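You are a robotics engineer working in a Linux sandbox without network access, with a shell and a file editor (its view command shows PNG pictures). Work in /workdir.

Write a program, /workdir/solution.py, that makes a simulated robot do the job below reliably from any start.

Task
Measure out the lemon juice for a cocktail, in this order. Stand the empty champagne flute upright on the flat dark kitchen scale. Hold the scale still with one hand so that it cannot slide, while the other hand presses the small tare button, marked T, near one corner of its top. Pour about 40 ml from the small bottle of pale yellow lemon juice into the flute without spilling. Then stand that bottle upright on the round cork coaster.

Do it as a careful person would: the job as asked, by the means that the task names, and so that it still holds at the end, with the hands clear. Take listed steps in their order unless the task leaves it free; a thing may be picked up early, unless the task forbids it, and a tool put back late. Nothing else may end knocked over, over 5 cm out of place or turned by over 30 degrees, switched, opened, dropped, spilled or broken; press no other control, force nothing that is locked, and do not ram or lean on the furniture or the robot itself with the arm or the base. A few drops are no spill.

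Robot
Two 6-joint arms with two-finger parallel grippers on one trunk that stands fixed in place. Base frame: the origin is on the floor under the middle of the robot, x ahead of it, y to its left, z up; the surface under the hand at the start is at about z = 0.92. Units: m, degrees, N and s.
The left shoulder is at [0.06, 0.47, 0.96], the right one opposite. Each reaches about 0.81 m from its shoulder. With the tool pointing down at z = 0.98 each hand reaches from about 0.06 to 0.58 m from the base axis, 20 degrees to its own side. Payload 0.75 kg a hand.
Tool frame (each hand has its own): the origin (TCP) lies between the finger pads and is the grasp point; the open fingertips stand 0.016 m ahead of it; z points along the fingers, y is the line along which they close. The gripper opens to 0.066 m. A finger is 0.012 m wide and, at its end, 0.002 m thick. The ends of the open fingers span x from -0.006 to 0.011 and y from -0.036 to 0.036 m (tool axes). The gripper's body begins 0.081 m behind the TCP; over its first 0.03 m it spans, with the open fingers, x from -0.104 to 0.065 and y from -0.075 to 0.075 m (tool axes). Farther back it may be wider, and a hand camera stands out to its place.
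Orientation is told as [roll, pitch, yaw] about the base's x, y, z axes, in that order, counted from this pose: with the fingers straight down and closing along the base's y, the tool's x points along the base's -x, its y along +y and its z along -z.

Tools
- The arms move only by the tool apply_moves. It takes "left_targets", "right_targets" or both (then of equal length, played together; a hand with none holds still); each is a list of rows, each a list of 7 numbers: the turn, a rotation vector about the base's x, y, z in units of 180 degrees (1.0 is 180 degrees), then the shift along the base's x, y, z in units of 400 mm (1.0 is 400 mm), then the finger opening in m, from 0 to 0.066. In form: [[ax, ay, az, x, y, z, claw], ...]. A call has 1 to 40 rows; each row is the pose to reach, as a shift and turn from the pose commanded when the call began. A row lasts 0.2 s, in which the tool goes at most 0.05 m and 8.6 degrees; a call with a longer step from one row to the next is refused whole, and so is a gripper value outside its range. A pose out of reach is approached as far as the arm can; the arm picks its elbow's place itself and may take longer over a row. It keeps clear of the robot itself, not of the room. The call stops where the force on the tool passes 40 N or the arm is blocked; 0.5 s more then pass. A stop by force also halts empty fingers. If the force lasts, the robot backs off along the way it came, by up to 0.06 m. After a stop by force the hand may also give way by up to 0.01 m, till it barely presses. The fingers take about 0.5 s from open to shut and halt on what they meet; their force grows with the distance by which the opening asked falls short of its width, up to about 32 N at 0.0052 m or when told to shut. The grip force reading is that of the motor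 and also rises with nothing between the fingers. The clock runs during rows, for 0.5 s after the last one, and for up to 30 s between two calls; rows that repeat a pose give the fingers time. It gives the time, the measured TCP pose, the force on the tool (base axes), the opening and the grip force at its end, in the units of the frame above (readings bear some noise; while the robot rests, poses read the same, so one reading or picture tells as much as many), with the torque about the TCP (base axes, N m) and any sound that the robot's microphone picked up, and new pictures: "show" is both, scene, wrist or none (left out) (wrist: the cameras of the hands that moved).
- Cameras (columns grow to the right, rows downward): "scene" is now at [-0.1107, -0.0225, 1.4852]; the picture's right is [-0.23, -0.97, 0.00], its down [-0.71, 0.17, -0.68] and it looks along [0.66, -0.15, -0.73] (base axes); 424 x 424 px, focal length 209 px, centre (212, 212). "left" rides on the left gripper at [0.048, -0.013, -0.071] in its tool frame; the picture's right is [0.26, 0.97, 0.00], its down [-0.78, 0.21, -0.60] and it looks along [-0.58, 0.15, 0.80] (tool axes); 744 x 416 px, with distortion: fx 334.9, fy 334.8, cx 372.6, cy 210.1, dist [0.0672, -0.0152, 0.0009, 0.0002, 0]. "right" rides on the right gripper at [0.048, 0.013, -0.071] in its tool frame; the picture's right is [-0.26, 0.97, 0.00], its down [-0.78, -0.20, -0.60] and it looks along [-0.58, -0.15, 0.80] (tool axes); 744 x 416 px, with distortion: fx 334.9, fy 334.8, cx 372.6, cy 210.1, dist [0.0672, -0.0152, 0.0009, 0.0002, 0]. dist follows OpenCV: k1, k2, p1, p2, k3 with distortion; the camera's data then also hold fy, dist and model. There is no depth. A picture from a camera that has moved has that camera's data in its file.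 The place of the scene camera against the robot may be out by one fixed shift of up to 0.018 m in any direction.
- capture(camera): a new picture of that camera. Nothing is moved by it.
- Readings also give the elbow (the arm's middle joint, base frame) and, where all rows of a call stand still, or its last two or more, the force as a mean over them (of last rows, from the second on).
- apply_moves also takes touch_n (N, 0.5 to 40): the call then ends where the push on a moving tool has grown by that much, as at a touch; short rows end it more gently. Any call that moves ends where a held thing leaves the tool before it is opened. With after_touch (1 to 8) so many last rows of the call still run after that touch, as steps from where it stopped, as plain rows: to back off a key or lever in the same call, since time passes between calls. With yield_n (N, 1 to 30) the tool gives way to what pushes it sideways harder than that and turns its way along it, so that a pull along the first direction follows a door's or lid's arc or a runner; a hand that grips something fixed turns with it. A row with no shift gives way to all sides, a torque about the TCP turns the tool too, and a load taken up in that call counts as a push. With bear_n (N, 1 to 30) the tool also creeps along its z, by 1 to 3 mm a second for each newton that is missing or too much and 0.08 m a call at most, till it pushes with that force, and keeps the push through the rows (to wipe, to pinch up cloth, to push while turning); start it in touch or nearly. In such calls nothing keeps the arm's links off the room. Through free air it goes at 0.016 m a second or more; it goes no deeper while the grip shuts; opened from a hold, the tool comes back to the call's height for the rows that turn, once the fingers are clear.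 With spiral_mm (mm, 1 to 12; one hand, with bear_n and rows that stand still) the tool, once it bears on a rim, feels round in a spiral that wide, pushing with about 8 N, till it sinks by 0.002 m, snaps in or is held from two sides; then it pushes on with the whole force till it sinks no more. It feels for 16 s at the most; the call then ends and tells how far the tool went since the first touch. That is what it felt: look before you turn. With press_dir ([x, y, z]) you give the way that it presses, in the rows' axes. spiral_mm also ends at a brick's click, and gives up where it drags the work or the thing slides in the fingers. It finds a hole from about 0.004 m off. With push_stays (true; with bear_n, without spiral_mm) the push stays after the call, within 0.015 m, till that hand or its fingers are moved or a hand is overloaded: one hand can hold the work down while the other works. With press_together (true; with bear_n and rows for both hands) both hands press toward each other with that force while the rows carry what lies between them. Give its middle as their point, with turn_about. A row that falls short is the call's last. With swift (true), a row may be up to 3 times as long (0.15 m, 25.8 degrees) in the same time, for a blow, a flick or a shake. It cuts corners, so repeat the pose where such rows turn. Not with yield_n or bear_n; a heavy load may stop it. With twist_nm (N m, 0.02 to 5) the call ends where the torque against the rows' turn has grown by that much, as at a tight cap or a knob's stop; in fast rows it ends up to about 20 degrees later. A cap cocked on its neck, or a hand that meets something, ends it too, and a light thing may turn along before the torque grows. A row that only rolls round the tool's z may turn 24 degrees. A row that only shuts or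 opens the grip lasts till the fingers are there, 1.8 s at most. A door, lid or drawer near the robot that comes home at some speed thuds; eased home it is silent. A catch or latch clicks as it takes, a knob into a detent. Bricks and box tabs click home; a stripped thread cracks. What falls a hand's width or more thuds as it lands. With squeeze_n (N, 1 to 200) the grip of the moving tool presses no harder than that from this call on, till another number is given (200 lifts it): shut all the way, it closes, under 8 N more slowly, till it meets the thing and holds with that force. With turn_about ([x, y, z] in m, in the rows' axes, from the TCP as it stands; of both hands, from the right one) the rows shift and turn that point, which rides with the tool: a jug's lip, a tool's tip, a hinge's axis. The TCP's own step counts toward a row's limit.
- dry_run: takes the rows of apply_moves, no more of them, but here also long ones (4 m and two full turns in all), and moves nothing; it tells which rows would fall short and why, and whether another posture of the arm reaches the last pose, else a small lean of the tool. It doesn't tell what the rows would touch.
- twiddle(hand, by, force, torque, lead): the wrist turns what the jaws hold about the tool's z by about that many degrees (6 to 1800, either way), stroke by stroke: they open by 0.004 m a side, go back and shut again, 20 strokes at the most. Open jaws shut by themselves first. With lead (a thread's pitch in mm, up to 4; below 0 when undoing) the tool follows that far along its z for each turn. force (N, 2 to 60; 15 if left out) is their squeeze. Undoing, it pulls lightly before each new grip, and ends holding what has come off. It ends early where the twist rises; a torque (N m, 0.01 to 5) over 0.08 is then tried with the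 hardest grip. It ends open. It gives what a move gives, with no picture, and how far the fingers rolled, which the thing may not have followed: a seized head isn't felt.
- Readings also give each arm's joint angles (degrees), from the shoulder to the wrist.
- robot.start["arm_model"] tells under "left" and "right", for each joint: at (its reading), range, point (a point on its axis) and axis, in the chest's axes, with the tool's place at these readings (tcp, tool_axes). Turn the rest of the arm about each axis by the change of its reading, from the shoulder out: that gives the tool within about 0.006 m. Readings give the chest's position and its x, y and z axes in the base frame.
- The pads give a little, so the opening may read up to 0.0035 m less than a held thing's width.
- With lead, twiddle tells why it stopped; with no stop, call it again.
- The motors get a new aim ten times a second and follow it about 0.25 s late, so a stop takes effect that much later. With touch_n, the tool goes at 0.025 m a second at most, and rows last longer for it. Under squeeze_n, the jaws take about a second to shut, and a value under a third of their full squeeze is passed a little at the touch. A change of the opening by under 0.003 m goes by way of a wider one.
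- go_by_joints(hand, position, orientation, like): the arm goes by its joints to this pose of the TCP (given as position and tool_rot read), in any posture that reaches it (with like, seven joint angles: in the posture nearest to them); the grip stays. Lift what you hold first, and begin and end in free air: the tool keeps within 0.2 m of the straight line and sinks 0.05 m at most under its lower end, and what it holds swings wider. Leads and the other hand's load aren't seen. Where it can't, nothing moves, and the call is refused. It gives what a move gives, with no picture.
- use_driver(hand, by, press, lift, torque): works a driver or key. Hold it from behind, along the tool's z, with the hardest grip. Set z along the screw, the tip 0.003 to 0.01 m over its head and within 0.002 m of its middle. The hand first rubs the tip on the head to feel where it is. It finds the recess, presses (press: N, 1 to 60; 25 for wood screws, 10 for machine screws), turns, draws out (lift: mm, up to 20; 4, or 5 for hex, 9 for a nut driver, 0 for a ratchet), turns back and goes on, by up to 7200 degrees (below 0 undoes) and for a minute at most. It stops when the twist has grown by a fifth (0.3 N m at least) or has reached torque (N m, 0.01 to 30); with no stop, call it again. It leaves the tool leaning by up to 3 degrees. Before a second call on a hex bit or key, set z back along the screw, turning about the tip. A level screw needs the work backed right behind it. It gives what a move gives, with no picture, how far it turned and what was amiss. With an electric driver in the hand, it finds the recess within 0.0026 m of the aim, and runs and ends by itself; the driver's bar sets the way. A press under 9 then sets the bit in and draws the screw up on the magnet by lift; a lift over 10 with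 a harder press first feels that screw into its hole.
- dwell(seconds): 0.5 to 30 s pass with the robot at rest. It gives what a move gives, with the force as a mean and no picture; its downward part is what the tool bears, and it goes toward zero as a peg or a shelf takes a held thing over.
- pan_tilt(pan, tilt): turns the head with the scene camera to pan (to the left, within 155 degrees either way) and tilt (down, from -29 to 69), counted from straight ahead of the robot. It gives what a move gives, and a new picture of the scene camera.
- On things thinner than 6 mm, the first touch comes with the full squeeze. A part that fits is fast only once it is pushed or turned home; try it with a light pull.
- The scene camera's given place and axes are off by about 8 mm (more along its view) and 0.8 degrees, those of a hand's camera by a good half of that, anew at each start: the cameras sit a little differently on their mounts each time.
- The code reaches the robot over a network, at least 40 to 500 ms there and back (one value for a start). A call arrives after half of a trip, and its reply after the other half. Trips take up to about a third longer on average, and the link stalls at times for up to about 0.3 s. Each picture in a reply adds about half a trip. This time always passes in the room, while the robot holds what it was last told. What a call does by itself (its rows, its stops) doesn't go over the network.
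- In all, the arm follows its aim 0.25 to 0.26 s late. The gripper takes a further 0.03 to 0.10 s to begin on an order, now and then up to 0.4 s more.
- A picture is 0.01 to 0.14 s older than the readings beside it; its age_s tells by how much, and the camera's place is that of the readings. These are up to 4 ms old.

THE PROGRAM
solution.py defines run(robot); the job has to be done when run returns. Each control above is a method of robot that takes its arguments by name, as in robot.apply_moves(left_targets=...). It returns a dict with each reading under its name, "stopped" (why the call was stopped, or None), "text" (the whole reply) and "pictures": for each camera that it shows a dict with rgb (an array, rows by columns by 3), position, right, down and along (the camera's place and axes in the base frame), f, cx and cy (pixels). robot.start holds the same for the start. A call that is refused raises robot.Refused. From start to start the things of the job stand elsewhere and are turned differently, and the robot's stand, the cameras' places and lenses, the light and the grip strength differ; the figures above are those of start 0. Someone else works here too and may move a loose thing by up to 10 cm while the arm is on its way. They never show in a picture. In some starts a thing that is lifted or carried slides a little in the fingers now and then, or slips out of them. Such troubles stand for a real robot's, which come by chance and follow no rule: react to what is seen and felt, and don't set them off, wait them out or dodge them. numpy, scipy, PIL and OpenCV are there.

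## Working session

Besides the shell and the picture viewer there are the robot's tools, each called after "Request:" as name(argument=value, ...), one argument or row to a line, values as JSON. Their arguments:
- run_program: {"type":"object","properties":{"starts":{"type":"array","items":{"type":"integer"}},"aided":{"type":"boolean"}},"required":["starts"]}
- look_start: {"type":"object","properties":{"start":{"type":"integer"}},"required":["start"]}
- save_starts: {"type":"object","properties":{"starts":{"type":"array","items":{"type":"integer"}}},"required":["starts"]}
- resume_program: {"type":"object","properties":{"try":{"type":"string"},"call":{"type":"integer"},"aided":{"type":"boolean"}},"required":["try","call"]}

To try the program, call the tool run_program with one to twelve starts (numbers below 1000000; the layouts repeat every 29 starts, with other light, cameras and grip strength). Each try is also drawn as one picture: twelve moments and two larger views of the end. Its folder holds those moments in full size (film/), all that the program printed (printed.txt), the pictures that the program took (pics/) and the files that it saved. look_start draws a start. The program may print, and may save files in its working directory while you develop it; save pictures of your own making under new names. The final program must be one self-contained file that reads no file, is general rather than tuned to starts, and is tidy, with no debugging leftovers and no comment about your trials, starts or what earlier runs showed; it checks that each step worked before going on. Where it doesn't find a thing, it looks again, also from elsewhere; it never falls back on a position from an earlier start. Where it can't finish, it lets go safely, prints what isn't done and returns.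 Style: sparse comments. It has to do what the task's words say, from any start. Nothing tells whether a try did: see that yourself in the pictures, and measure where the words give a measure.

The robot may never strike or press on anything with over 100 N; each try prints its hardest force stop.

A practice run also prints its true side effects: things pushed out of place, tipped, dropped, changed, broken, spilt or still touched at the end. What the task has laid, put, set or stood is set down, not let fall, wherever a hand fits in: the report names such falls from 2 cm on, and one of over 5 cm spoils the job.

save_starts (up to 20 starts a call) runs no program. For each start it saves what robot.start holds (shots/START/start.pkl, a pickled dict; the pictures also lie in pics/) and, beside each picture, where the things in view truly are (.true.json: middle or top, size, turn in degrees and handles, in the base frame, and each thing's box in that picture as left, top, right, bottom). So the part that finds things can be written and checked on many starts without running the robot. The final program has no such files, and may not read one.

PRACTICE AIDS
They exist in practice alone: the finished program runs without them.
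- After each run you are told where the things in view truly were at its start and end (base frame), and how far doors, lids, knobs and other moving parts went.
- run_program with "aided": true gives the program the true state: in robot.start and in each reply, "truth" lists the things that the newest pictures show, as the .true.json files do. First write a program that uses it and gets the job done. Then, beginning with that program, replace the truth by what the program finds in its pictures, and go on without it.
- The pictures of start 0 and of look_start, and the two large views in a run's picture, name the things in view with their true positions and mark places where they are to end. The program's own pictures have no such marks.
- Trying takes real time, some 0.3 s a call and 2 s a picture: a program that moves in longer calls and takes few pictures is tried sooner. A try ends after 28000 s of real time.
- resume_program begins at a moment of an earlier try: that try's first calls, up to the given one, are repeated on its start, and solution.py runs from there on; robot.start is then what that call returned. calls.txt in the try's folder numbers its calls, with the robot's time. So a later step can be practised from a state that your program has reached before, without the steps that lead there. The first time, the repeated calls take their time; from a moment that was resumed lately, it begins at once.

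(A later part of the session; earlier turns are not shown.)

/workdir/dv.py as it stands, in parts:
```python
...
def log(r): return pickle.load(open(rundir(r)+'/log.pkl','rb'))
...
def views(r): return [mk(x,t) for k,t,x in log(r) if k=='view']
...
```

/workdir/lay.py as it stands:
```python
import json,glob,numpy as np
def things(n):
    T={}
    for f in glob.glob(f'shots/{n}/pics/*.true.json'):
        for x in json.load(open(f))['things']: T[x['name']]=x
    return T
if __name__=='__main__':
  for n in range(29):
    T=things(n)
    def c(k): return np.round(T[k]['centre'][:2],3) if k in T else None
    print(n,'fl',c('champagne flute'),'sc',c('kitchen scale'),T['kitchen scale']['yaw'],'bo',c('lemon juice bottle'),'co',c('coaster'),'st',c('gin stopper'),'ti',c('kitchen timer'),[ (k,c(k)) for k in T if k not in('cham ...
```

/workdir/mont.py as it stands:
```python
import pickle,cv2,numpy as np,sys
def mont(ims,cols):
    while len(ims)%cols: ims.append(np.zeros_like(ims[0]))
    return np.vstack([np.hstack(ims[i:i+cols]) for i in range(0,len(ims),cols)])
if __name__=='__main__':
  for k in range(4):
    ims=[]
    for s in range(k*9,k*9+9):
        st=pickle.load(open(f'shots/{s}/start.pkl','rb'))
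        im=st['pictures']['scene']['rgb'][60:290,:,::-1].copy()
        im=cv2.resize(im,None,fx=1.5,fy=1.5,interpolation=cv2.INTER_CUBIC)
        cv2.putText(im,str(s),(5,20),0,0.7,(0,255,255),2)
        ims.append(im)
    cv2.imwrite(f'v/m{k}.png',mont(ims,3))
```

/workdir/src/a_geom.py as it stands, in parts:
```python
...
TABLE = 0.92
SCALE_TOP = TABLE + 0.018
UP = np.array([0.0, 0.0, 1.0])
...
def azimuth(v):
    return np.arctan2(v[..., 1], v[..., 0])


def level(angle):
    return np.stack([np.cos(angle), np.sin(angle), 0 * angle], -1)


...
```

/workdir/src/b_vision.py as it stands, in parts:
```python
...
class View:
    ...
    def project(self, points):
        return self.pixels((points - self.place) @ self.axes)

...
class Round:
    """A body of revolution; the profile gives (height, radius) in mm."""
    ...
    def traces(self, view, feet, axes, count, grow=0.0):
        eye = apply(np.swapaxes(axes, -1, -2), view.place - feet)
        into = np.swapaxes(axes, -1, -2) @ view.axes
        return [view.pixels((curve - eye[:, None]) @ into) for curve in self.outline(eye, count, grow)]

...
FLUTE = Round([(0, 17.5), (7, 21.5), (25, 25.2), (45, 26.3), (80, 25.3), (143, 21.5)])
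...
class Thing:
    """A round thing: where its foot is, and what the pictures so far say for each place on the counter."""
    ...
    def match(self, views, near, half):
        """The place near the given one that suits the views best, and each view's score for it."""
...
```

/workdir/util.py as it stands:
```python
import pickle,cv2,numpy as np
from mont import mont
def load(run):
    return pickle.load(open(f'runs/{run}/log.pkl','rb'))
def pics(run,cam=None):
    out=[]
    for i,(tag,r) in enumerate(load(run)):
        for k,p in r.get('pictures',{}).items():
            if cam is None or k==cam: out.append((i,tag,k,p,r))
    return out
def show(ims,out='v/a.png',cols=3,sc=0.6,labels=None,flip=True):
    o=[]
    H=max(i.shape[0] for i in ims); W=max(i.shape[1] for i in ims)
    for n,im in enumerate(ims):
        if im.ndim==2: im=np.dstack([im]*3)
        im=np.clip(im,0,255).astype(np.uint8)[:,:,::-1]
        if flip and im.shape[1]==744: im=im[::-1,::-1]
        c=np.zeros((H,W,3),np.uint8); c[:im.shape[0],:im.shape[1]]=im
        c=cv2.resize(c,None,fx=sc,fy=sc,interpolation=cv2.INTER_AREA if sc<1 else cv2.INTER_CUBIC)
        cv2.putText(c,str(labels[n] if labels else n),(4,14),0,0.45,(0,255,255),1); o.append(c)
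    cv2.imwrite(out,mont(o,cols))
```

View /workdir/runs/008_start0/film.png

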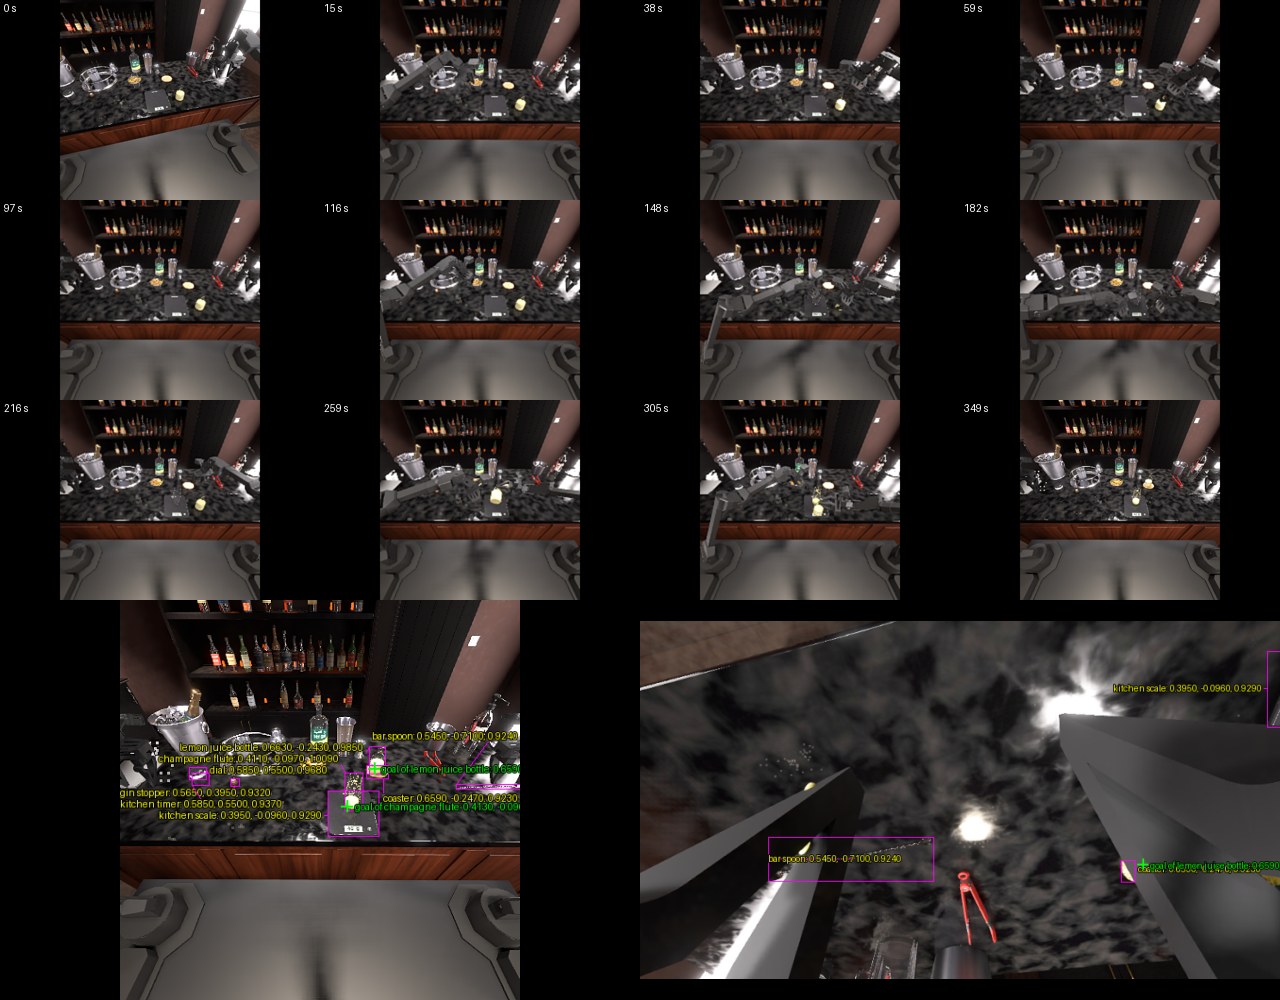

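```bash
cd /workdir && timeout 100 python3 dv.py 008_start0 42,44,45,52,53,54,58,64,70,73,77,78 3 0.6; for s in 2 5 12; do echo == $s; grep -v "seek\|weigh [0-9]" runs/008_start$s/notes.txt | cut -c1-160 | tail -n 22; done
```

```text
== 2
 155.0 v32 near 0.6583 [-0.0001 -0.0007 0.] 115
 169.9 v32 press [-0. -0.0004 0.0011]
 175.9 v34 scale [0.5473 0.132 0.9371] [-0.0004 0.0013 -0.0009] -89.3 0.7186
 175.9 v34 grams 115
 175.9 v34 hover right -22.5 45.0
 178.2 v35 near 0.2152 [0. 0. 0.] None
 194.7 v35 press [-0.0008 -0.0001 -0.0033]
 208.8 v37 scale [0.5472 0.1321 0.9371] [-0. 0.0002 -0.0009] -89.3 0.7426
 208.8 v37 grams 0
 208.8 v37 track flute [0.5548 0.1201 0.938] [0.002 0.0085 0.] 0.4089 rival 0.4089 0.
 213.8 v38 track coaster [0.6715 -0.042 0.92] [-0.0015 -0.001 0.] 0.9323 rival 0.9323 0.
 217.6 v39 track bottle [0.503 -0.0625 0.92] [0.0005 -0.0015 0.] 0.7135 rival 0.7135 0.
 217.6 v39 grasp bottle -24.0 6.0
 220.9 v40 track bottle [0.502 -0.0635 0.92] [-0.001 -0.001 0.] 0.6241 rival 0.6241 0.
 224.0 v41 track bottle [0.507 -0.062 0.92] [0.004 0.001 0.] 0.548 rival 0.548 0.
 235.8 v41 grip 0.0196 [-0.0041 -0.0011 0.1036]
 235.8 v42 pour -20.0 1.
 241.2 v43 scale [0.5472 0.1328 0.9378] [-0. 0.0007 -0.0002] -88.6 0.7079
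 241.2 v43 grams 0
 241.2 v43 track flute [0.5533 0.1056 0.938] [0.0105 -0.008 0.] 0.5106 rival 0.5106 0.
 303.7 v74 track coaster [0.6725 -0.04 0.92] [0. 0.0015 0.] 0.2671 rival 0.483 0.0569
 371.8 v92 TROUBLE the right arm finds no free way
== 5
 181.4 v34 scale [0.4333 0.0198 0.9382] [0.0025 0.0029 0.0002] -44.2 0.5833
 181.4 v34 grams 115
 181.4 v34 hover right 45.0 65.0
 185.8 v35 near 0.6945 [-0.0016 0.0009 0.] 115
 197.4 v35 press [-0.0005 0.0005 -0.0005]
 213.7 v37 scale [0.4324 0.0206 0.9381] [-0.0009 0.0008 0.0001] -44.2 0.749
 213.7 v37 grams 0
 213.7 v37 track flute [0.4482 0.0427 0.938] [0.006 0.008 0.] 0.4059 rival 0.4059 0.
 218.9 v38 track coaster [0.585 -0.266 0.92] [0.0015 0.0005 0.] 0.9605 rival 0.9605 0.
 222.8 v39 track bottle [0.4615 -0.1855 0.92] [0.0025 -0.0015 0.] 0.5664 rival 0.5664 0.
 222.8 v39 grasp bottle -24.0 6.0
 226.3 v40 track bottle [0.466 -0.1815 0.92] [0.0065 0.002 0.] 0.5102 rival 0.5102 0.
 229.6 v41 track bottle [0.4645 -0.182 0.92] [0.0045 0.001 0.] 0.5232 rival 0.5232 0.
 244.0 v41 grip 0.0197 [-0.0042 -0.0018 0.1066]
 244.0 v42 pour -20.0 1.
 250.0 v43 scale [0.4308 0.0174 0.9382] [-0.0017 -0.0031 0.0002] -44.3 0.8617
 250.0 v43 grams 0
 250.0 v43 track flute [0.4582 0.0297 0.938] [0.0125 -0.0105 0.] 0.3972 rival 0.3972 0.
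 303.6 v72 weigh None 71.5 [-0.0004 0.0011 -0.0022] 0.0197
 305.4 v73 weigh None 71.4 [-0.0004 0.0012 -0.0022] 0.0197
 307.1 v74 weigh None 71.4 [-0.0003 0.001 -0.002] 0.0197
 308.9 v74 TROUBLE the display could not be read
== 12
 167.1 v34 scale [0.5076 0.053 0.937] [-0.0004 -0.0001 -0.001] -89.9 0.7296
 167.1 v34 grams 115
 167.1 v34 hover right -45.0 50.0
 169.7 v35 near 0.2365 [0. 0. 0.] None
 184.9 v35 press [-0. 0. -0.0028]
 200.8 v37 scale [0.5077 0.0532 0.9368] [0. 0.0001 -0.0012] -89.7 0.7897
 200.8 v37 grams 0
 200.8 v37 track flute [0.5276 0.0562 0.938] [-0.006 0.007 0.] 0.3907 rival 0.3827 0.0021
 206.1 v38 track coaster [0.66 -0.208 0.92] [-0.002 -0.0005 0.] 0.7833 rival 0.7833 0.
 210.1 v39 track bottle [0.446 -0.09 0.92] [0.0005 0.0005 0.] 0.672 rival 0.672 0.
 210.1 v39 grasp bottle -24.0 6.0
 213.2 v40 track bottle [0.448 -0.0915 0.92] [0.0025 -0.0015 0.] 0.5727 rival 0.5727 0.
 216.2 v41 track bottle [0.449 -0.0915 0.92] [0.004 -0.001 0.] 0.5401 rival 0.5401 0.
 230.0 v41 grip 0.0198 [-0.0046 -0.0016 0.1019]
 230.0 v42 pour -20.0 1.
 235.4 v43 scale [0.5063 0.0542 0.9385] [-0.0013 0.001 0.0005] -89.6 0.7168
 235.4 v43 grams 0
 235.4 v43 track flute [0.5261 0.0552 0.938] [0.0015 0. 0.] 0.4882 rival 0.4882 0.
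 275.0 v68 weigh None 85.1 [-0.0006 -0.0002 0.0042] 0.0197
 276.4 v69 weigh None 85.0 [-0.0006 -0.0003 0.0047] 0.0197
 277.8 v70 weigh None 85.0 [-0.0006 -0.0002 0.0052] 0.0197
 279.3 v70 TROUBLE the display could not be read
```

View /workdir/v/a.png

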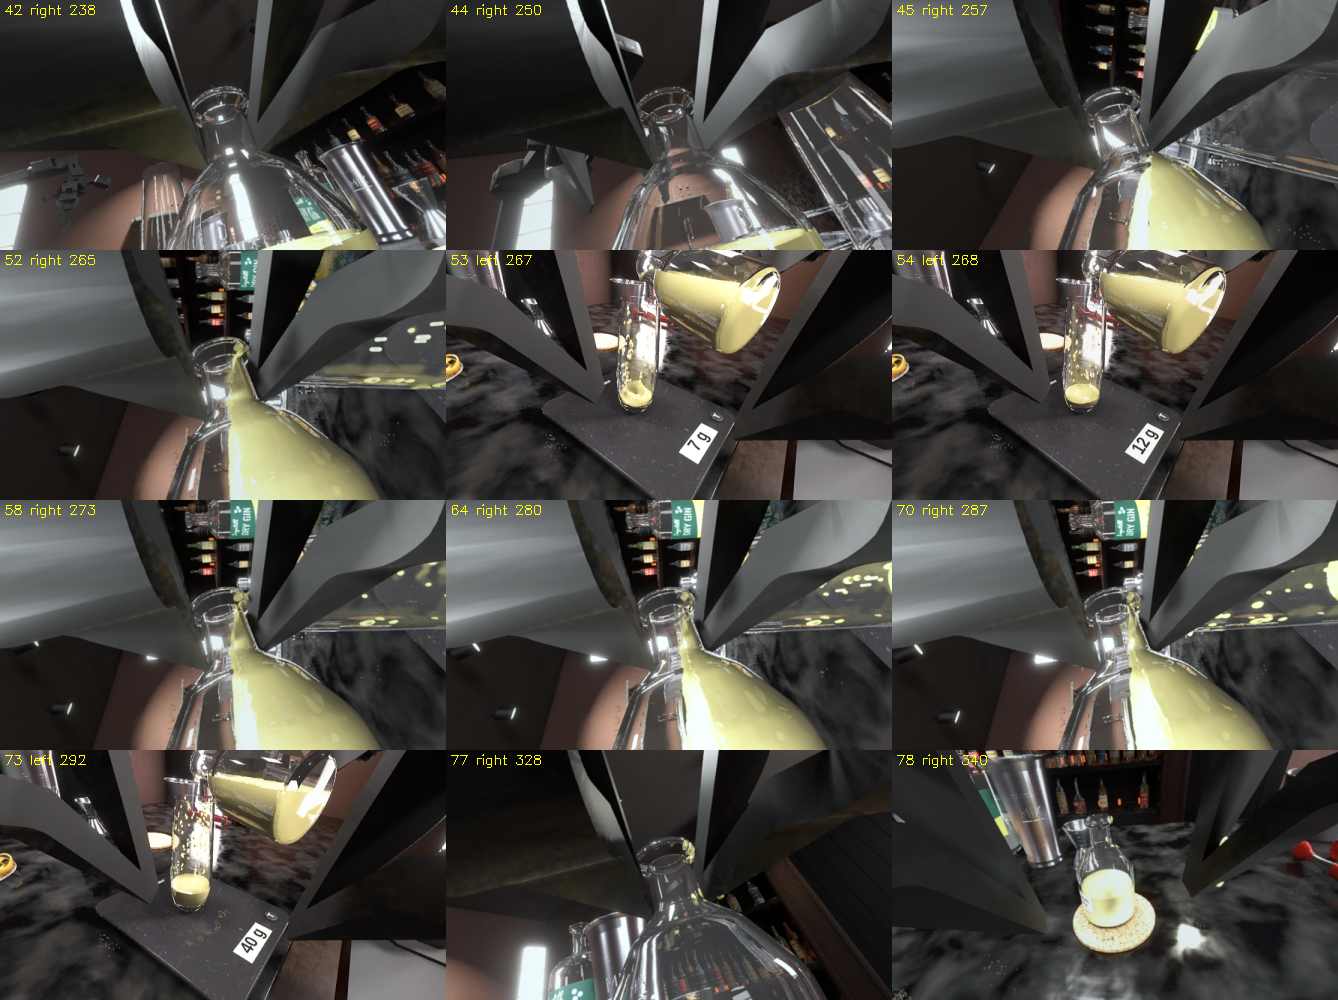

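```bash
cd /workdir && cat > t20.py <<'E'
from dv import *
V=views(sys.argv[1]); idx=[int(a) for a in sys.argv[2].split(',')]
x0,x1,y0,y1=[int(a) for a in sys.argv[3].split(',')]
show([V[i].rgb[y0:y1,x0:x1] for i in idx],cols=int(sys.argv[4]),sc=float(sys.argv[5]),labels=[f'{i} {V[i].cam} {V[i].t:.0f}' for i in idx])
E
timeout 100 python3 t20.py 008_start0 51,53,54,55,56,57,59,60,61,62,63,65,67,69,73,75 230,500,0,360 6 0.9
```

```text
(no output)
```

View /workdir/v/a.png

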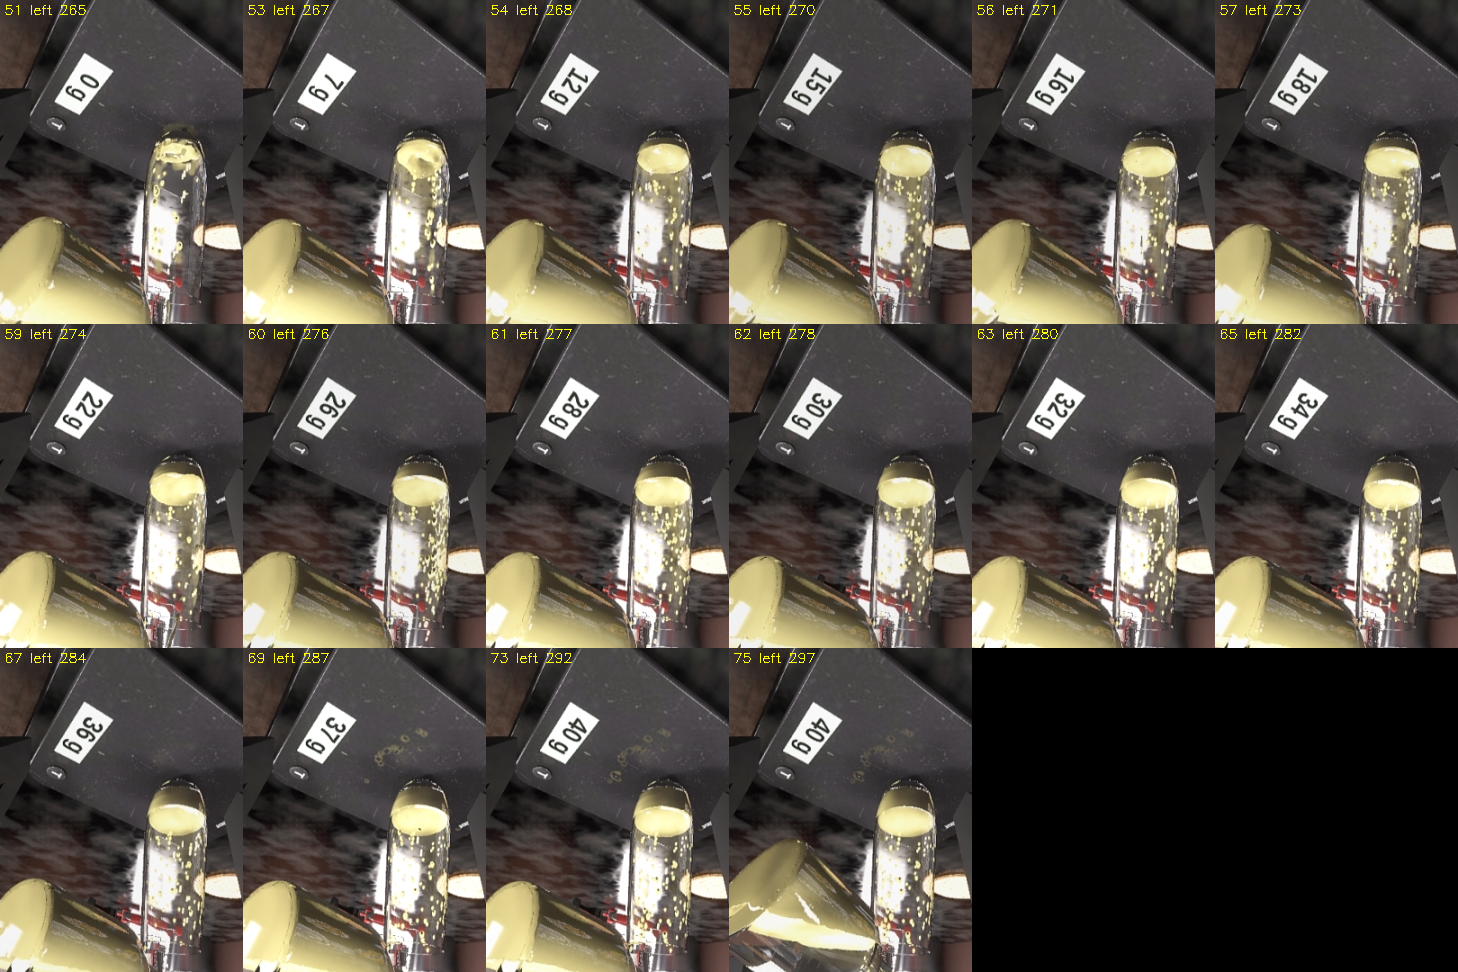

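```bash
cd /workdir && cat util.py | head -30; for s in 2 3 5 10 12; do echo == $s; grep "weigh" runs/008_start$s/notes.txt | awk '{printf "%s:%s:%s@%s ", $2,$1,$4,$5}'; echo; done; cat > t21.py <<'E'
from dv import *
ims=[];lab=[]
for a in sys.argv[1:]:
    r,idx=a.split(':'); V=views(r)
    for i in idx.split(','): ims.append(V[int(i)].rgb); lab.append(f'{r} {i}')
show(ims,cols=3,sc=.62,labels=lab)
E
timeout 200 python3 t21.py 008_start2:55,71,74 008_start3:55,62,74 008_start5:55,71,72 008_start10:55,62,74 008_start12:55,67,68
```

```text
import pickle,cv2,numpy as np
from mont import mont
def load(run):
    return pickle.load(open(f'runs/{run}/log.pkl','rb'))
def pics(run,cam=None):
    out=[]
    for i,(tag,r) in enumerate(load(run)):
        for k,p in r.get('pictures',{}).items():
            if cam is None or k==cam: out.append((i,tag,k,p,r))
    return out
def show(ims,out='v/a.png',cols=3,sc=0.6,labels=None,flip=True):
    o=[]
    H=max(i.shape[0] for i in ims); W=max(i.shape[1] for i in ims)
    for n,im in enumerate(ims):
        if im.ndim==2: im=np.dstack([im]*3)
        im=np.clip(im,0,255).astype(np.uint8)[:,:,::-1]
        if flip and im.shape[1]==744: im=im[::-1,::-1]
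        c=np.zeros((H,W,3),np.uint8); c[:im.shape[0],:im.shape[1]]=im
        c=cv2.resize(c,None,fx=sc,fy=sc,interpolation=cv2.INTER_AREA if sc<1 else cv2.INTER_CUBIC)
        cv2.putText(c,str(labels[n] if labels else n),(4,14),0,0.45,(0,255,255),1); o.append(c)
    cv2.imwrite(out,mont(o,cols))
== 2
v46:257.4:0@69.2 v47:258.9:0@71.1 v48:260.4:0@72.1 v49:262.1:0@73.8 v50:263.8:0@76.0 v51:265.1:0@77.5 v53:266.7:2@78.4 v54:268.1:6@79.8 v55:269.8:10@79.8 v56:271.4:12@79.9 v57:273.1:14@80.9 v59:274.6:18@82.2 v60:276.2:21@82.2 v61:277.8:24@83.0 v62:279.3:26@83.1 v63:280.7:28@83.3 v65:282.3:30@84.1 v66:283.6:32@84.7 v67:285.2:36@84.6 v68:286.8:38@84.6 v69:288.4:39@84.7 v71:290.2:40@84.7 v72:292.3:55@71.3 v73:294.9:40@71.0 
== 3
v46:250.6:0@69.5 v47:252.2:0@71.1 v48:253.6:0@73.0 v49:255.1:0@74.4 v50:256.6:0@75.5 v51:258.1:0@77.3 v53:259.7:0@78.7 v54:261.1:0@80.6 v55:262.4:7@81.7 v56:263.9:11@81.8 v57:265.4:13@81.8 v59:266.9:16@82.6 v60:268.4:19@82.8 v61:269.9:20@82.7 v62:271.6:21@84.7 v63:272.8:26@85.7 v65:274.6:32@85.9 v66:276.2:35@86.0 v67:277.7:36@86.0 v68:279.2:37@86.1 v69:280.7:38@86.1 v71:282.6:39@86.1 v72:284.1:39@86.1 v73:285.5:39@86.5 v74:286.8:40@86.7 v75:288.4:41@73.3 v76:291.0:41@73.3 
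== 5
v46:264.6:0@69.5 v47:266.3:0@71.3 v48:268.0:0@72.8 v49:269.4:0@74.3 v50:271.1:0@75.8 v51:272.8:0@77.2 v53:274.8:3@78.8 v54:276.3:7@80.0 v55:278.1:11@80.0 v56:279.8:13@79.9 v57:281.2:15@80.8 v59:283.2:19@81.7 v60:285.0:21@81.7 v61:286.4:23@82.7 v62:288.1:26@83.4 v63:289.9:30@83.6 v65:292.1:32@83.5 v66:293.6:33@83.8 v67:295.0:34@84.5 v68:296.6:37@85.4 v69:298.4:40@85.5 v71:300.9:42@71.6 v72:303.6:None@71.5 v73:305.4:None@71.4 v74:307.1:None@71.4 
== 10
v46:251.5:0@69.3 v47:253.1:0@71.1 v48:254.4:0@72.8 v49:255.6:0@74.5 v50:257.0:0@75.8 v51:258.5:0@77.5 v53:260.0:0@78.6 v54:261.4:4@80.6 v55:263.0:10@80.7 v56:264.5:13@80.7 v57:266.2:14@80.7 v59:267.8:15@81.9 v60:269.0:19@83.4 v61:270.5:24@83.5 v62:272.2:27@83.5 v63:273.7:28@83.5 v65:275.5:30@84.7 v66:276.9:34@85.0 v67:278.5:35@84.9 v68:279.7:36@85.1 v69:281.2:37@85.1 v71:283.1:38@85.0 v72:284.6:39@85.0 v73:286.1:40@85.1 v74:287.9:40@71.7 v75:290.4:40@71.7 
== 12
v46:248.8:0@69.4 v47:250.0:0@71.1 v48:251.1:0@72.5 v49:252.4:0@74.1 v50:253.8:0@75.6 v51:255.1:0@77.5 v53:256.6:0@78.9 v54:258.0:5@79.8 v55:259.4:8@79.9 v56:260.8:10@79.9 v57:262.2:12@81.3 v59:263.5:16@82.2 v60:265.0:19@82.2 v61:266.4:22@82.2 v62:267.8:23@82.2 v63:269.2:24@84.1 v65:270.7:30@85.0 v66:272.1:34@85.0 v67:273.6:37@85.0 v68:275.0:None@85.1 v69:276.4:None@85.0 v70:277.8:None@85.0 
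```

View /workdir/v/a.png

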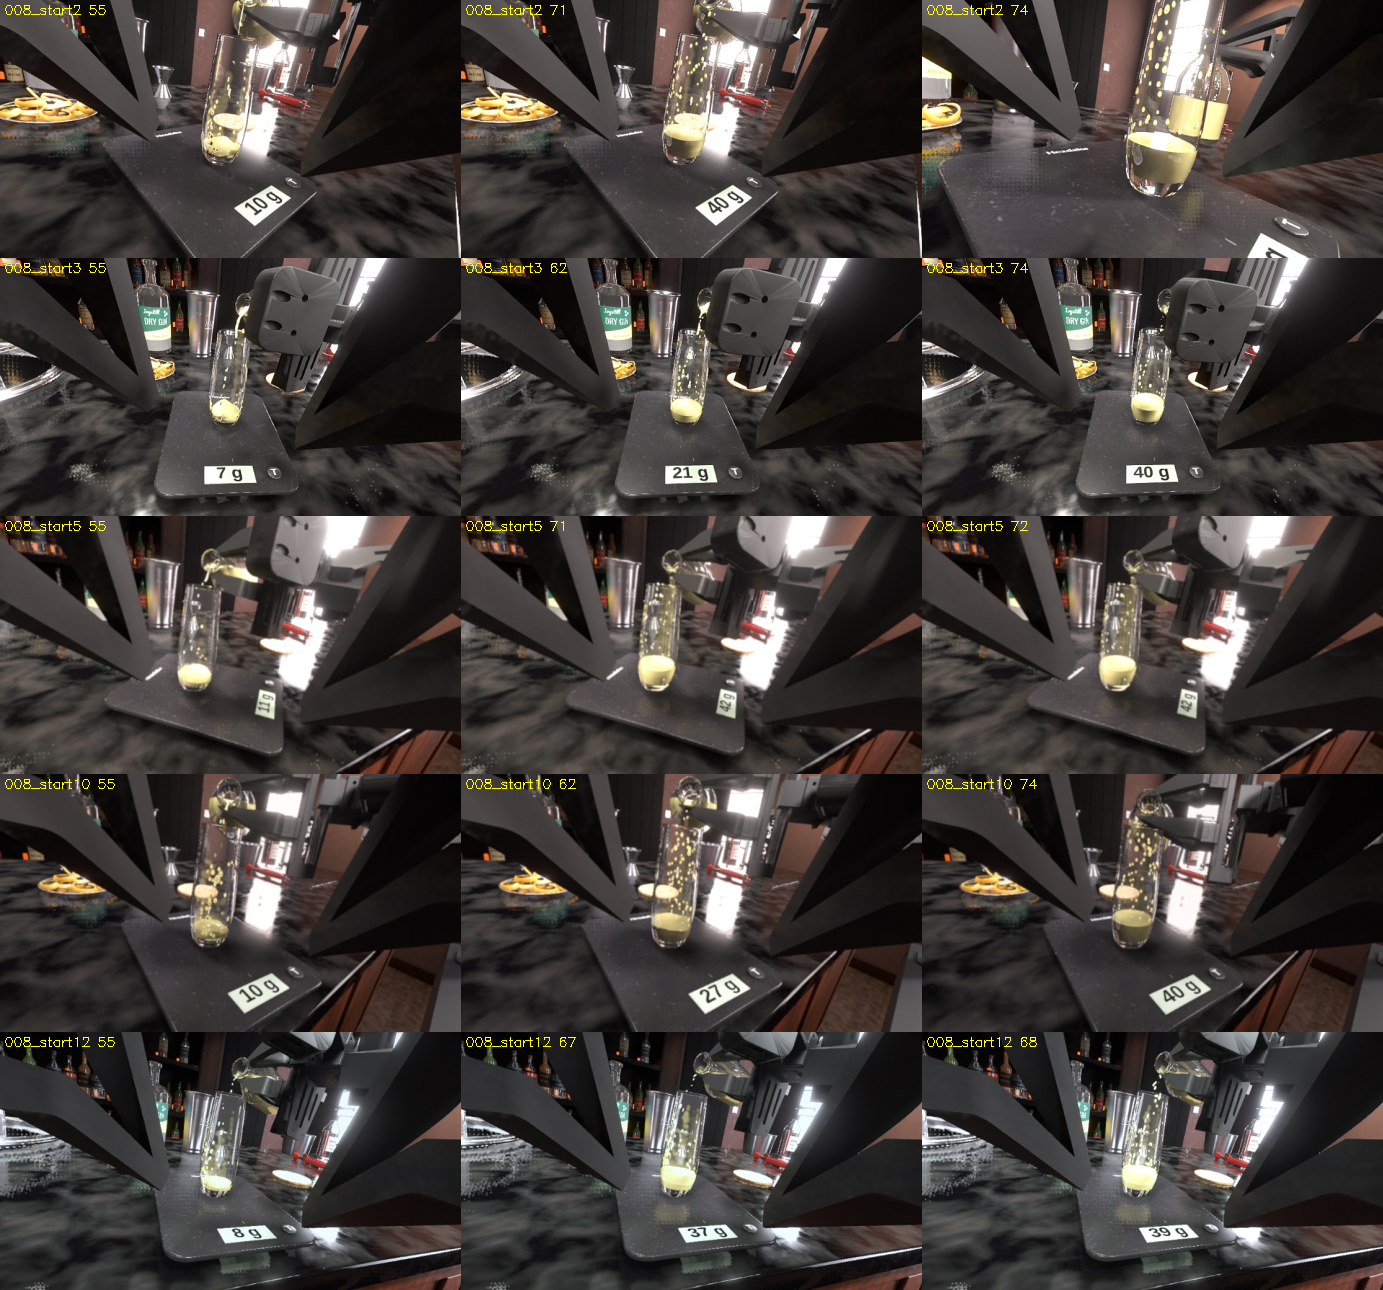

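```bash
cd /workdir && cat > t23.py <<'E'
from dv import *
r=sys.argv[1]; t0,t1=map(float,sys.argv[2:4]); last=None
for k,t,x in log(r):
    if k=='call' and t0<=t<=t1 and 'left_position' in x[2]:
        o=x[2]; print(f'{t:.1f}',x[0][:6],np.array(o['left_position']),np.array(o['left_joint angles']),'R',np.array(o['right_position']),np.round(o['right_ft_force']))
E
timeout 100 python3 t23.py 008_start12 234 280 | awk 'NR<6||NR%3==0||NR>28'; timeout 100 python3 t23.py 008_start5 249 310 | awk 'NR%6==1'; timeout 100 python3 t21.py 008_start2:71,72,73 008_start12:46,67,70 008_start5:46,69,74
```

```text
235.4 apply_ [0.329 0.135 1.033] [ 58.7  -7.2   0.  112.4 -25.2  40.9  41.8] R [ 0.445 -0.105  1.027] [4. 6. 0.]
238.2 apply_ [0.329 0.135 1.032] [ 58.7  -7.2   0.  112.5 -25.2  40.9  41.8] R [ 0.445 -0.103  1.058] [ -1.   1. -14.]
240.6 apply_ [0.328 0.135 1.032] [ 58.7  -7.2   0.  112.5 -25.2  40.9  41.8] R [ 0.546 -0.063  1.07 ] [-14. -11.  -2.]
245.7 apply_ [0.328 0.135 1.031] [ 58.8  -7.1   0.  112.5 -25.3  40.8  41.8] R [0.54  0.016 1.11 ] [-12. -20.  -4.]
247.0 apply_ [0.328 0.135 1.031] [ 58.8  -7.1   0.  112.5 -25.3  40.8  41.8] R [0.54  0.017 1.111] [-10. -17.  -2.]
248.8 apply_ [0.328 0.135 1.031] [ 58.8  -7.1   0.  112.5 -25.3  40.8  41.8] R [0.539 0.017 1.112] [-11. -16.  -3.]
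252.4 apply_ [0.328 0.135 1.031] [ 58.8  -7.1   0.  112.6 -25.3  40.8  41.8] R [0.539 0.017 1.115] [-4. -9. -8.]
256.6 apply_ [0.328 0.135 1.031] [ 58.8  -7.    0.  112.6 -25.3  40.8  41.8] R [0.538 0.017 1.115] [2. 3. 2.]
260.8 dwell [0.328 0.135 1.03 ] [ 58.8  -7.    0.  112.6 -25.3  40.8  41.8] R [0.539 0.018 1.116] [-11. -16.  -3.]
265.0 dwell [0.328 0.135 1.03 ] [ 58.8  -7.    0.  112.6 -25.3  40.8  41.8] R [0.538 0.018 1.114] [11. 14. -2.]
269.2 apply_ [0.328 0.135 1.03 ] [ 58.8  -7.    0.  112.6 -25.3  40.8  41.8] R [0.538 0.018 1.115] [-2. -4. -8.]
273.6 dwell [0.328 0.135 1.03 ] [ 58.8  -6.9   0.  112.6 -25.3  40.8  41.8] R [0.538 0.018 1.121] [ 2.  4. -6.]
277.8 dwell [0.328 0.135 1.03 ] [ 58.8  -6.9   0.  112.6 -25.3  40.7  41.8] R [0.538 0.018 1.123] [ 4.  5. -5.]
250.0 apply_ [0.256 0.111 1.083] [ 66.9 -10.1   0.  103.1 -13.8  56.4  30.2] R [ 0.453 -0.175  1.027] [ 2.  5. -2.]
266.3 apply_ [0.256 0.11  1.08 ] [ 67.1  -9.9   0.  103.4 -13.9  56.2  30.2] R [0.455 0.02  1.113] [-3. -9.  0.]
276.3 apply_ [0.256 0.11  1.079] [ 67.1  -9.9   0.  103.4 -13.9  56.2  30.2] R [0.453 0.021 1.114] [ -5. -13.  -4.]
286.4 apply_ [0.256 0.11  1.079] [ 67.1  -9.8   0.  103.5 -13.9  56.1  30.2] R [0.453 0.02  1.115] [-4. -5. -4.]
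296.6 apply_ [0.256 0.11  1.078] [ 67.1  -9.7   0.  103.5 -14.   56.1  30.2] R [0.452 0.021 1.118] [ 6.  8. -3.]
308.9 dwell [0.256 0.11  1.078] [ 67.1  -9.7   0.  103.5 -14.   56.1  30.2] R [0.453 0.02  1.111] [ 2.  8. -5.]
```

View /workdir/v/a.png

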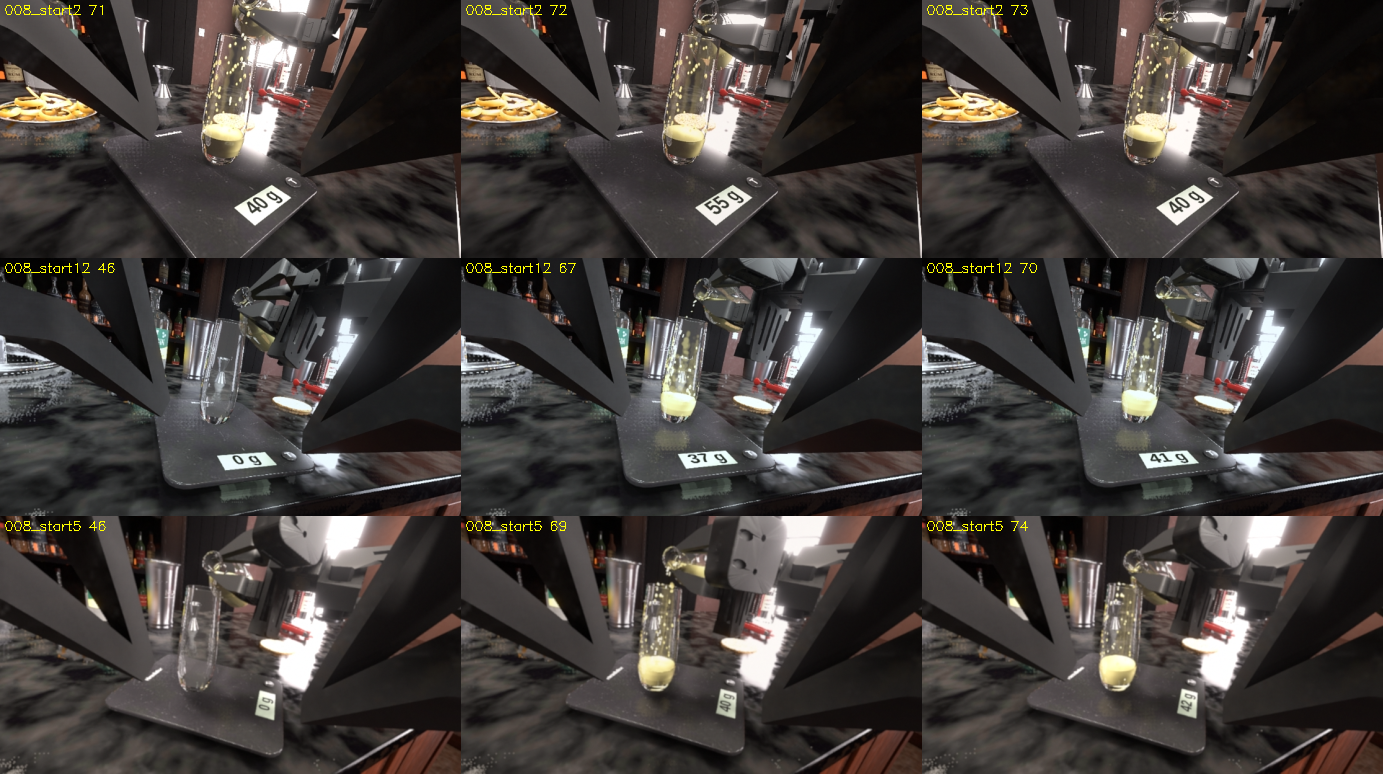

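```bash
cd /workdir && cat > t24.py <<'E'
from dv import *
T={'008_start0':(.411,-.1035),'008_start2':(.5462,.114),'008_start5':(.444,.038),'008_start12':(.525,.0545)}
ims=[];lab=[]
for r,f in T.items():
    V=views(r); foot=np.r_[f,SCALE_TOP]
    for i in (31,37,43):
        v=V[i]; c=v.project(foot+.07*UP); 
        big=cv2.resize(v.rgb,None,fx=2,fy=2,interpolation=cv2.INTER_CUBIC)
        for tr in FLUTE.traces(v,np.array([foot]),np.eye(3),18):
            for p in tr[0]: cv2.circle(big,tuple(np.round(p*2+.5).astype(int).tolist()),1,(0,255,0),-1)
        big=np.pad(big,((300,300),(300,300),(0,0))); x,y=(c*2+300).astype(int)
        ims.append(big[y-280:y+280,x-130:x+130][::-1,::-1]); lab.append(f'{r[4:]} {i}')
show(ims,cols=6,sc=1,labels=lab)
E
timeout 200 python3 t24.py
```

```text
(no output)
```

View /workdir/v/a.png

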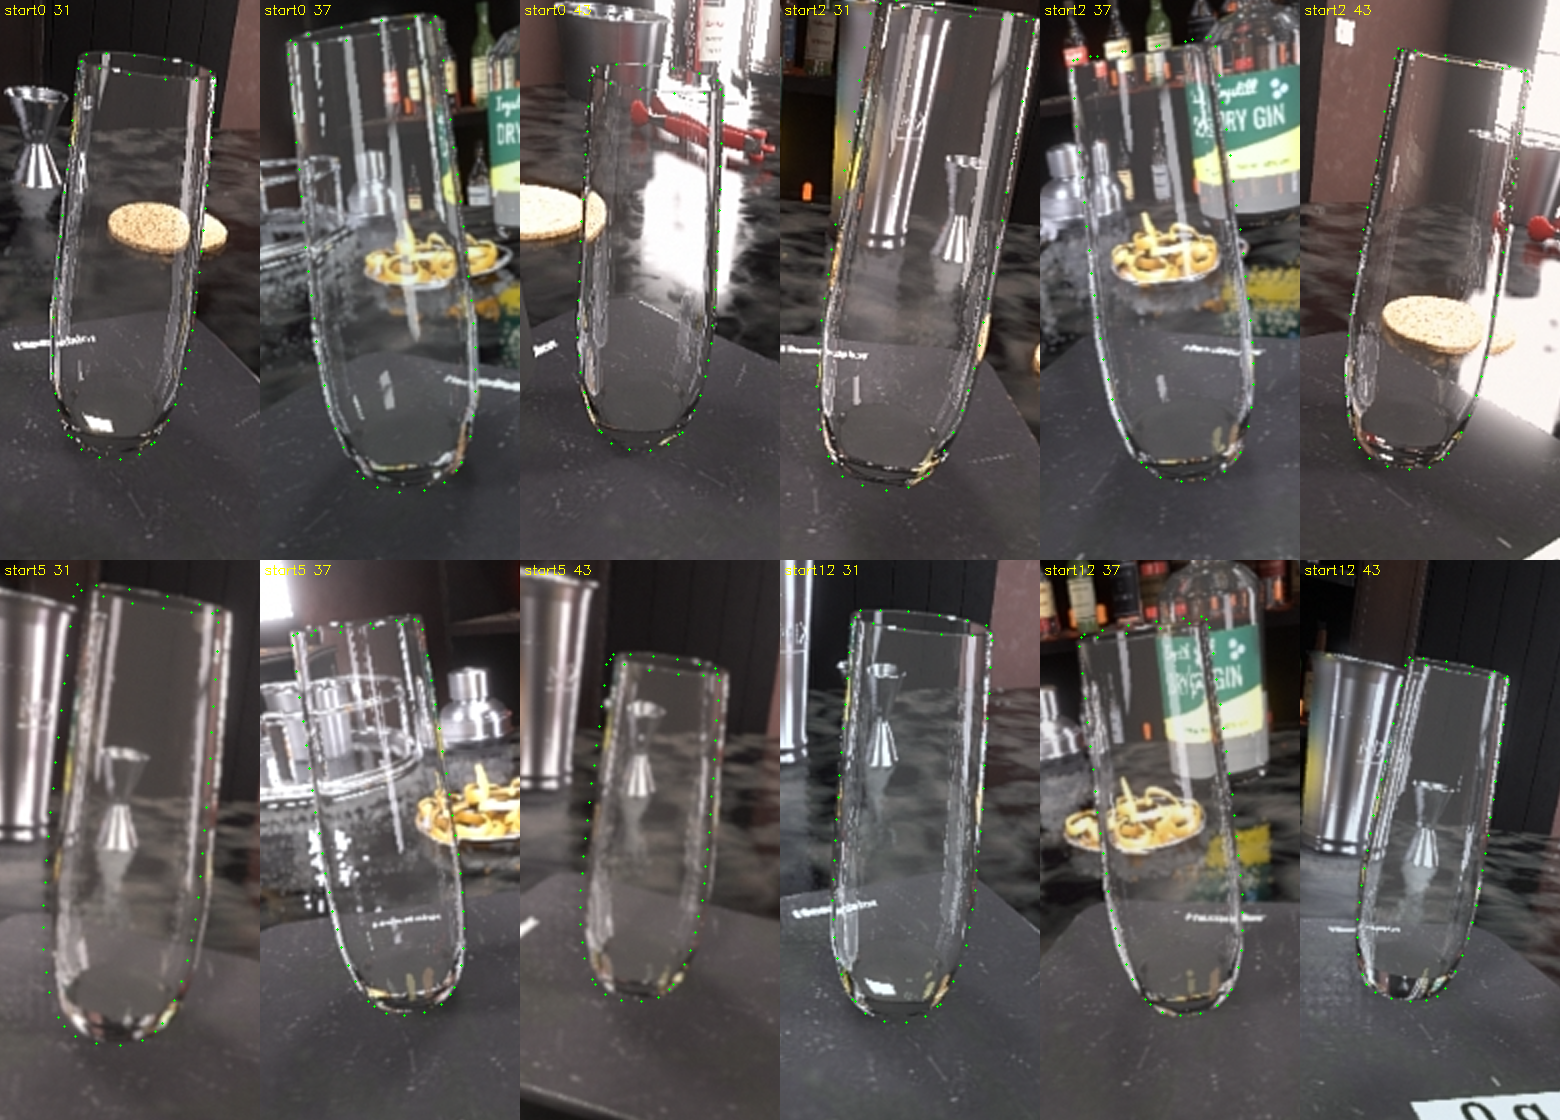

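```bash
cd /workdir && cat > t25.py <<'E'
from dv import *
import lay
from t22 import scale_at
END={0:(.411,-.097),2:(.549,.109),3:(.545,.004),5:(.446,.035),10:(.407,.172),12:(.519,.052)}
data=[]
for s,e in END.items():
    r=f'008_start{s}'; V=views(r); S=scale_at(r); T=lay.things(s)
    off=np.mean([x.origin[:2] for x in S[15:44]],0)-np.array(T['kitchen scale']['centre'][:2])
    for i in (21,22,23,24,25): data.append((V[i],np.r_[np.array(T['champagne flute']['centre'][:2])+off,TABLE],i))
    for i in (31,37,43): data.append((V[i],np.r_[np.array(e)+off,SCALE_TOP],i))
base=[(0, 17.5), (7, 21.5), (25, 25.2), (45, 26.3), (80, 25.3), (143, 21.5)]
for dr,h in ((0,143),(.5,143),(1,143),(1,142),(1.4,142),(1.8,142)):
    B=Round([(a*h/143,b-dr) for a,b in base]); th=Thing('f',B,B.line_score,.28); res={}
    for v,foot,i in data:
        f,(sc,)=th.match([v],foot,.014); d=level(azimuth(foot-v.place))
        res.setdefault(i,[]).append(((f-foot)@d*1000,np.cross(d,f-foot)[2]*1000,sc))
    print(dr,h,' | '.join(f'{i}: {np.mean(x,0)[0]:.1f}±{np.std(x,0)[0]:.1f} {np.sqrt(np.mean(np.square(x),0))[1]:.1f} {np.mean(x,0)[2]:.2f}' for i,x in res.items()))
E
timeout 500 python3 t25.py
```

```text
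0 143 21: 1.2±1.6 1.2 0.47 | 22: 1.0±1.2 1.3 0.46 | 23: 0.8±2.2 0.7 0.50 | 24: 9.6±2.9 1.5 0.43 | 25: 5.1±4.0 1.5 0.48 | 31: 7.9±4.3 1.6 0.45 | 37: 9.2±5.9 1.8 0.42 | 43: 6.1±5.8 1.1 0.44
0.5 143 21: 1.2±1.7 1.2 0.48 | 22: 0.9±1.5 1.3 0.47 | 23: 0.3±2.1 0.6 0.50 | 24: 6.7±2.8 1.5 0.43 | 25: 1.4±5.1 1.6 0.49 | 31: 4.7±4.6 1.8 0.45 | 37: 7.6±5.1 1.9 0.42 | 43: 6.1±6.1 1.3 0.45
1 143 21: 0.6±1.7 1.2 0.47 | 22: -0.3±1.3 1.1 0.48 | 23: 0.4±2.1 0.7 0.50 | 24: 0.3±2.0 1.0 0.43 | 25: -0.6±5.8 1.7 0.51 | 31: 4.0±4.6 1.6 0.45 | 37: 3.4±5.7 1.8 0.42 | 43: 3.9±4.1 1.3 0.45
1 142 21: 1.9±1.6 1.2 0.47 | 22: 0.6±1.5 1.2 0.48 | 23: 1.5±1.3 0.8 0.49 | 24: 0.3±3.6 1.2 0.42 | 25: -2.2±5.0 1.6 0.48 | 31: 4.9±4.6 1.3 0.43 | 37: 2.6±5.5 1.8 0.40 | 43: 6.5±6.2 1.3 0.43
1.4 142 21: 1.5±1.9 1.4 0.45 | 22: 0.2±1.4 1.1 0.48 | 23: 1.5±1.2 0.8 0.48 | 24: -0.3±3.6 1.2 0.42 | 25: -2.9±4.9 1.7 0.49 | 31: 4.1±4.9 1.5 0.43 | 37: 1.9±5.6 1.8 0.40 | 43: 5.8±6.0 1.2 0.43
1.8 142 21: 1.3±1.8 1.6 0.44 | 22: -0.0±1.5 1.2 0.47 | 23: 1.5±2.0 1.2 0.47 | 24: -2.0±1.2 1.4 0.42 | 25: -4.8±4.8 1.6 0.50 | 31: 4.2±5.3 1.7 0.42 | 37: 0.2±6.3 1.9 0.39 | 43: 2.9±4.3 0.8 0.43
```

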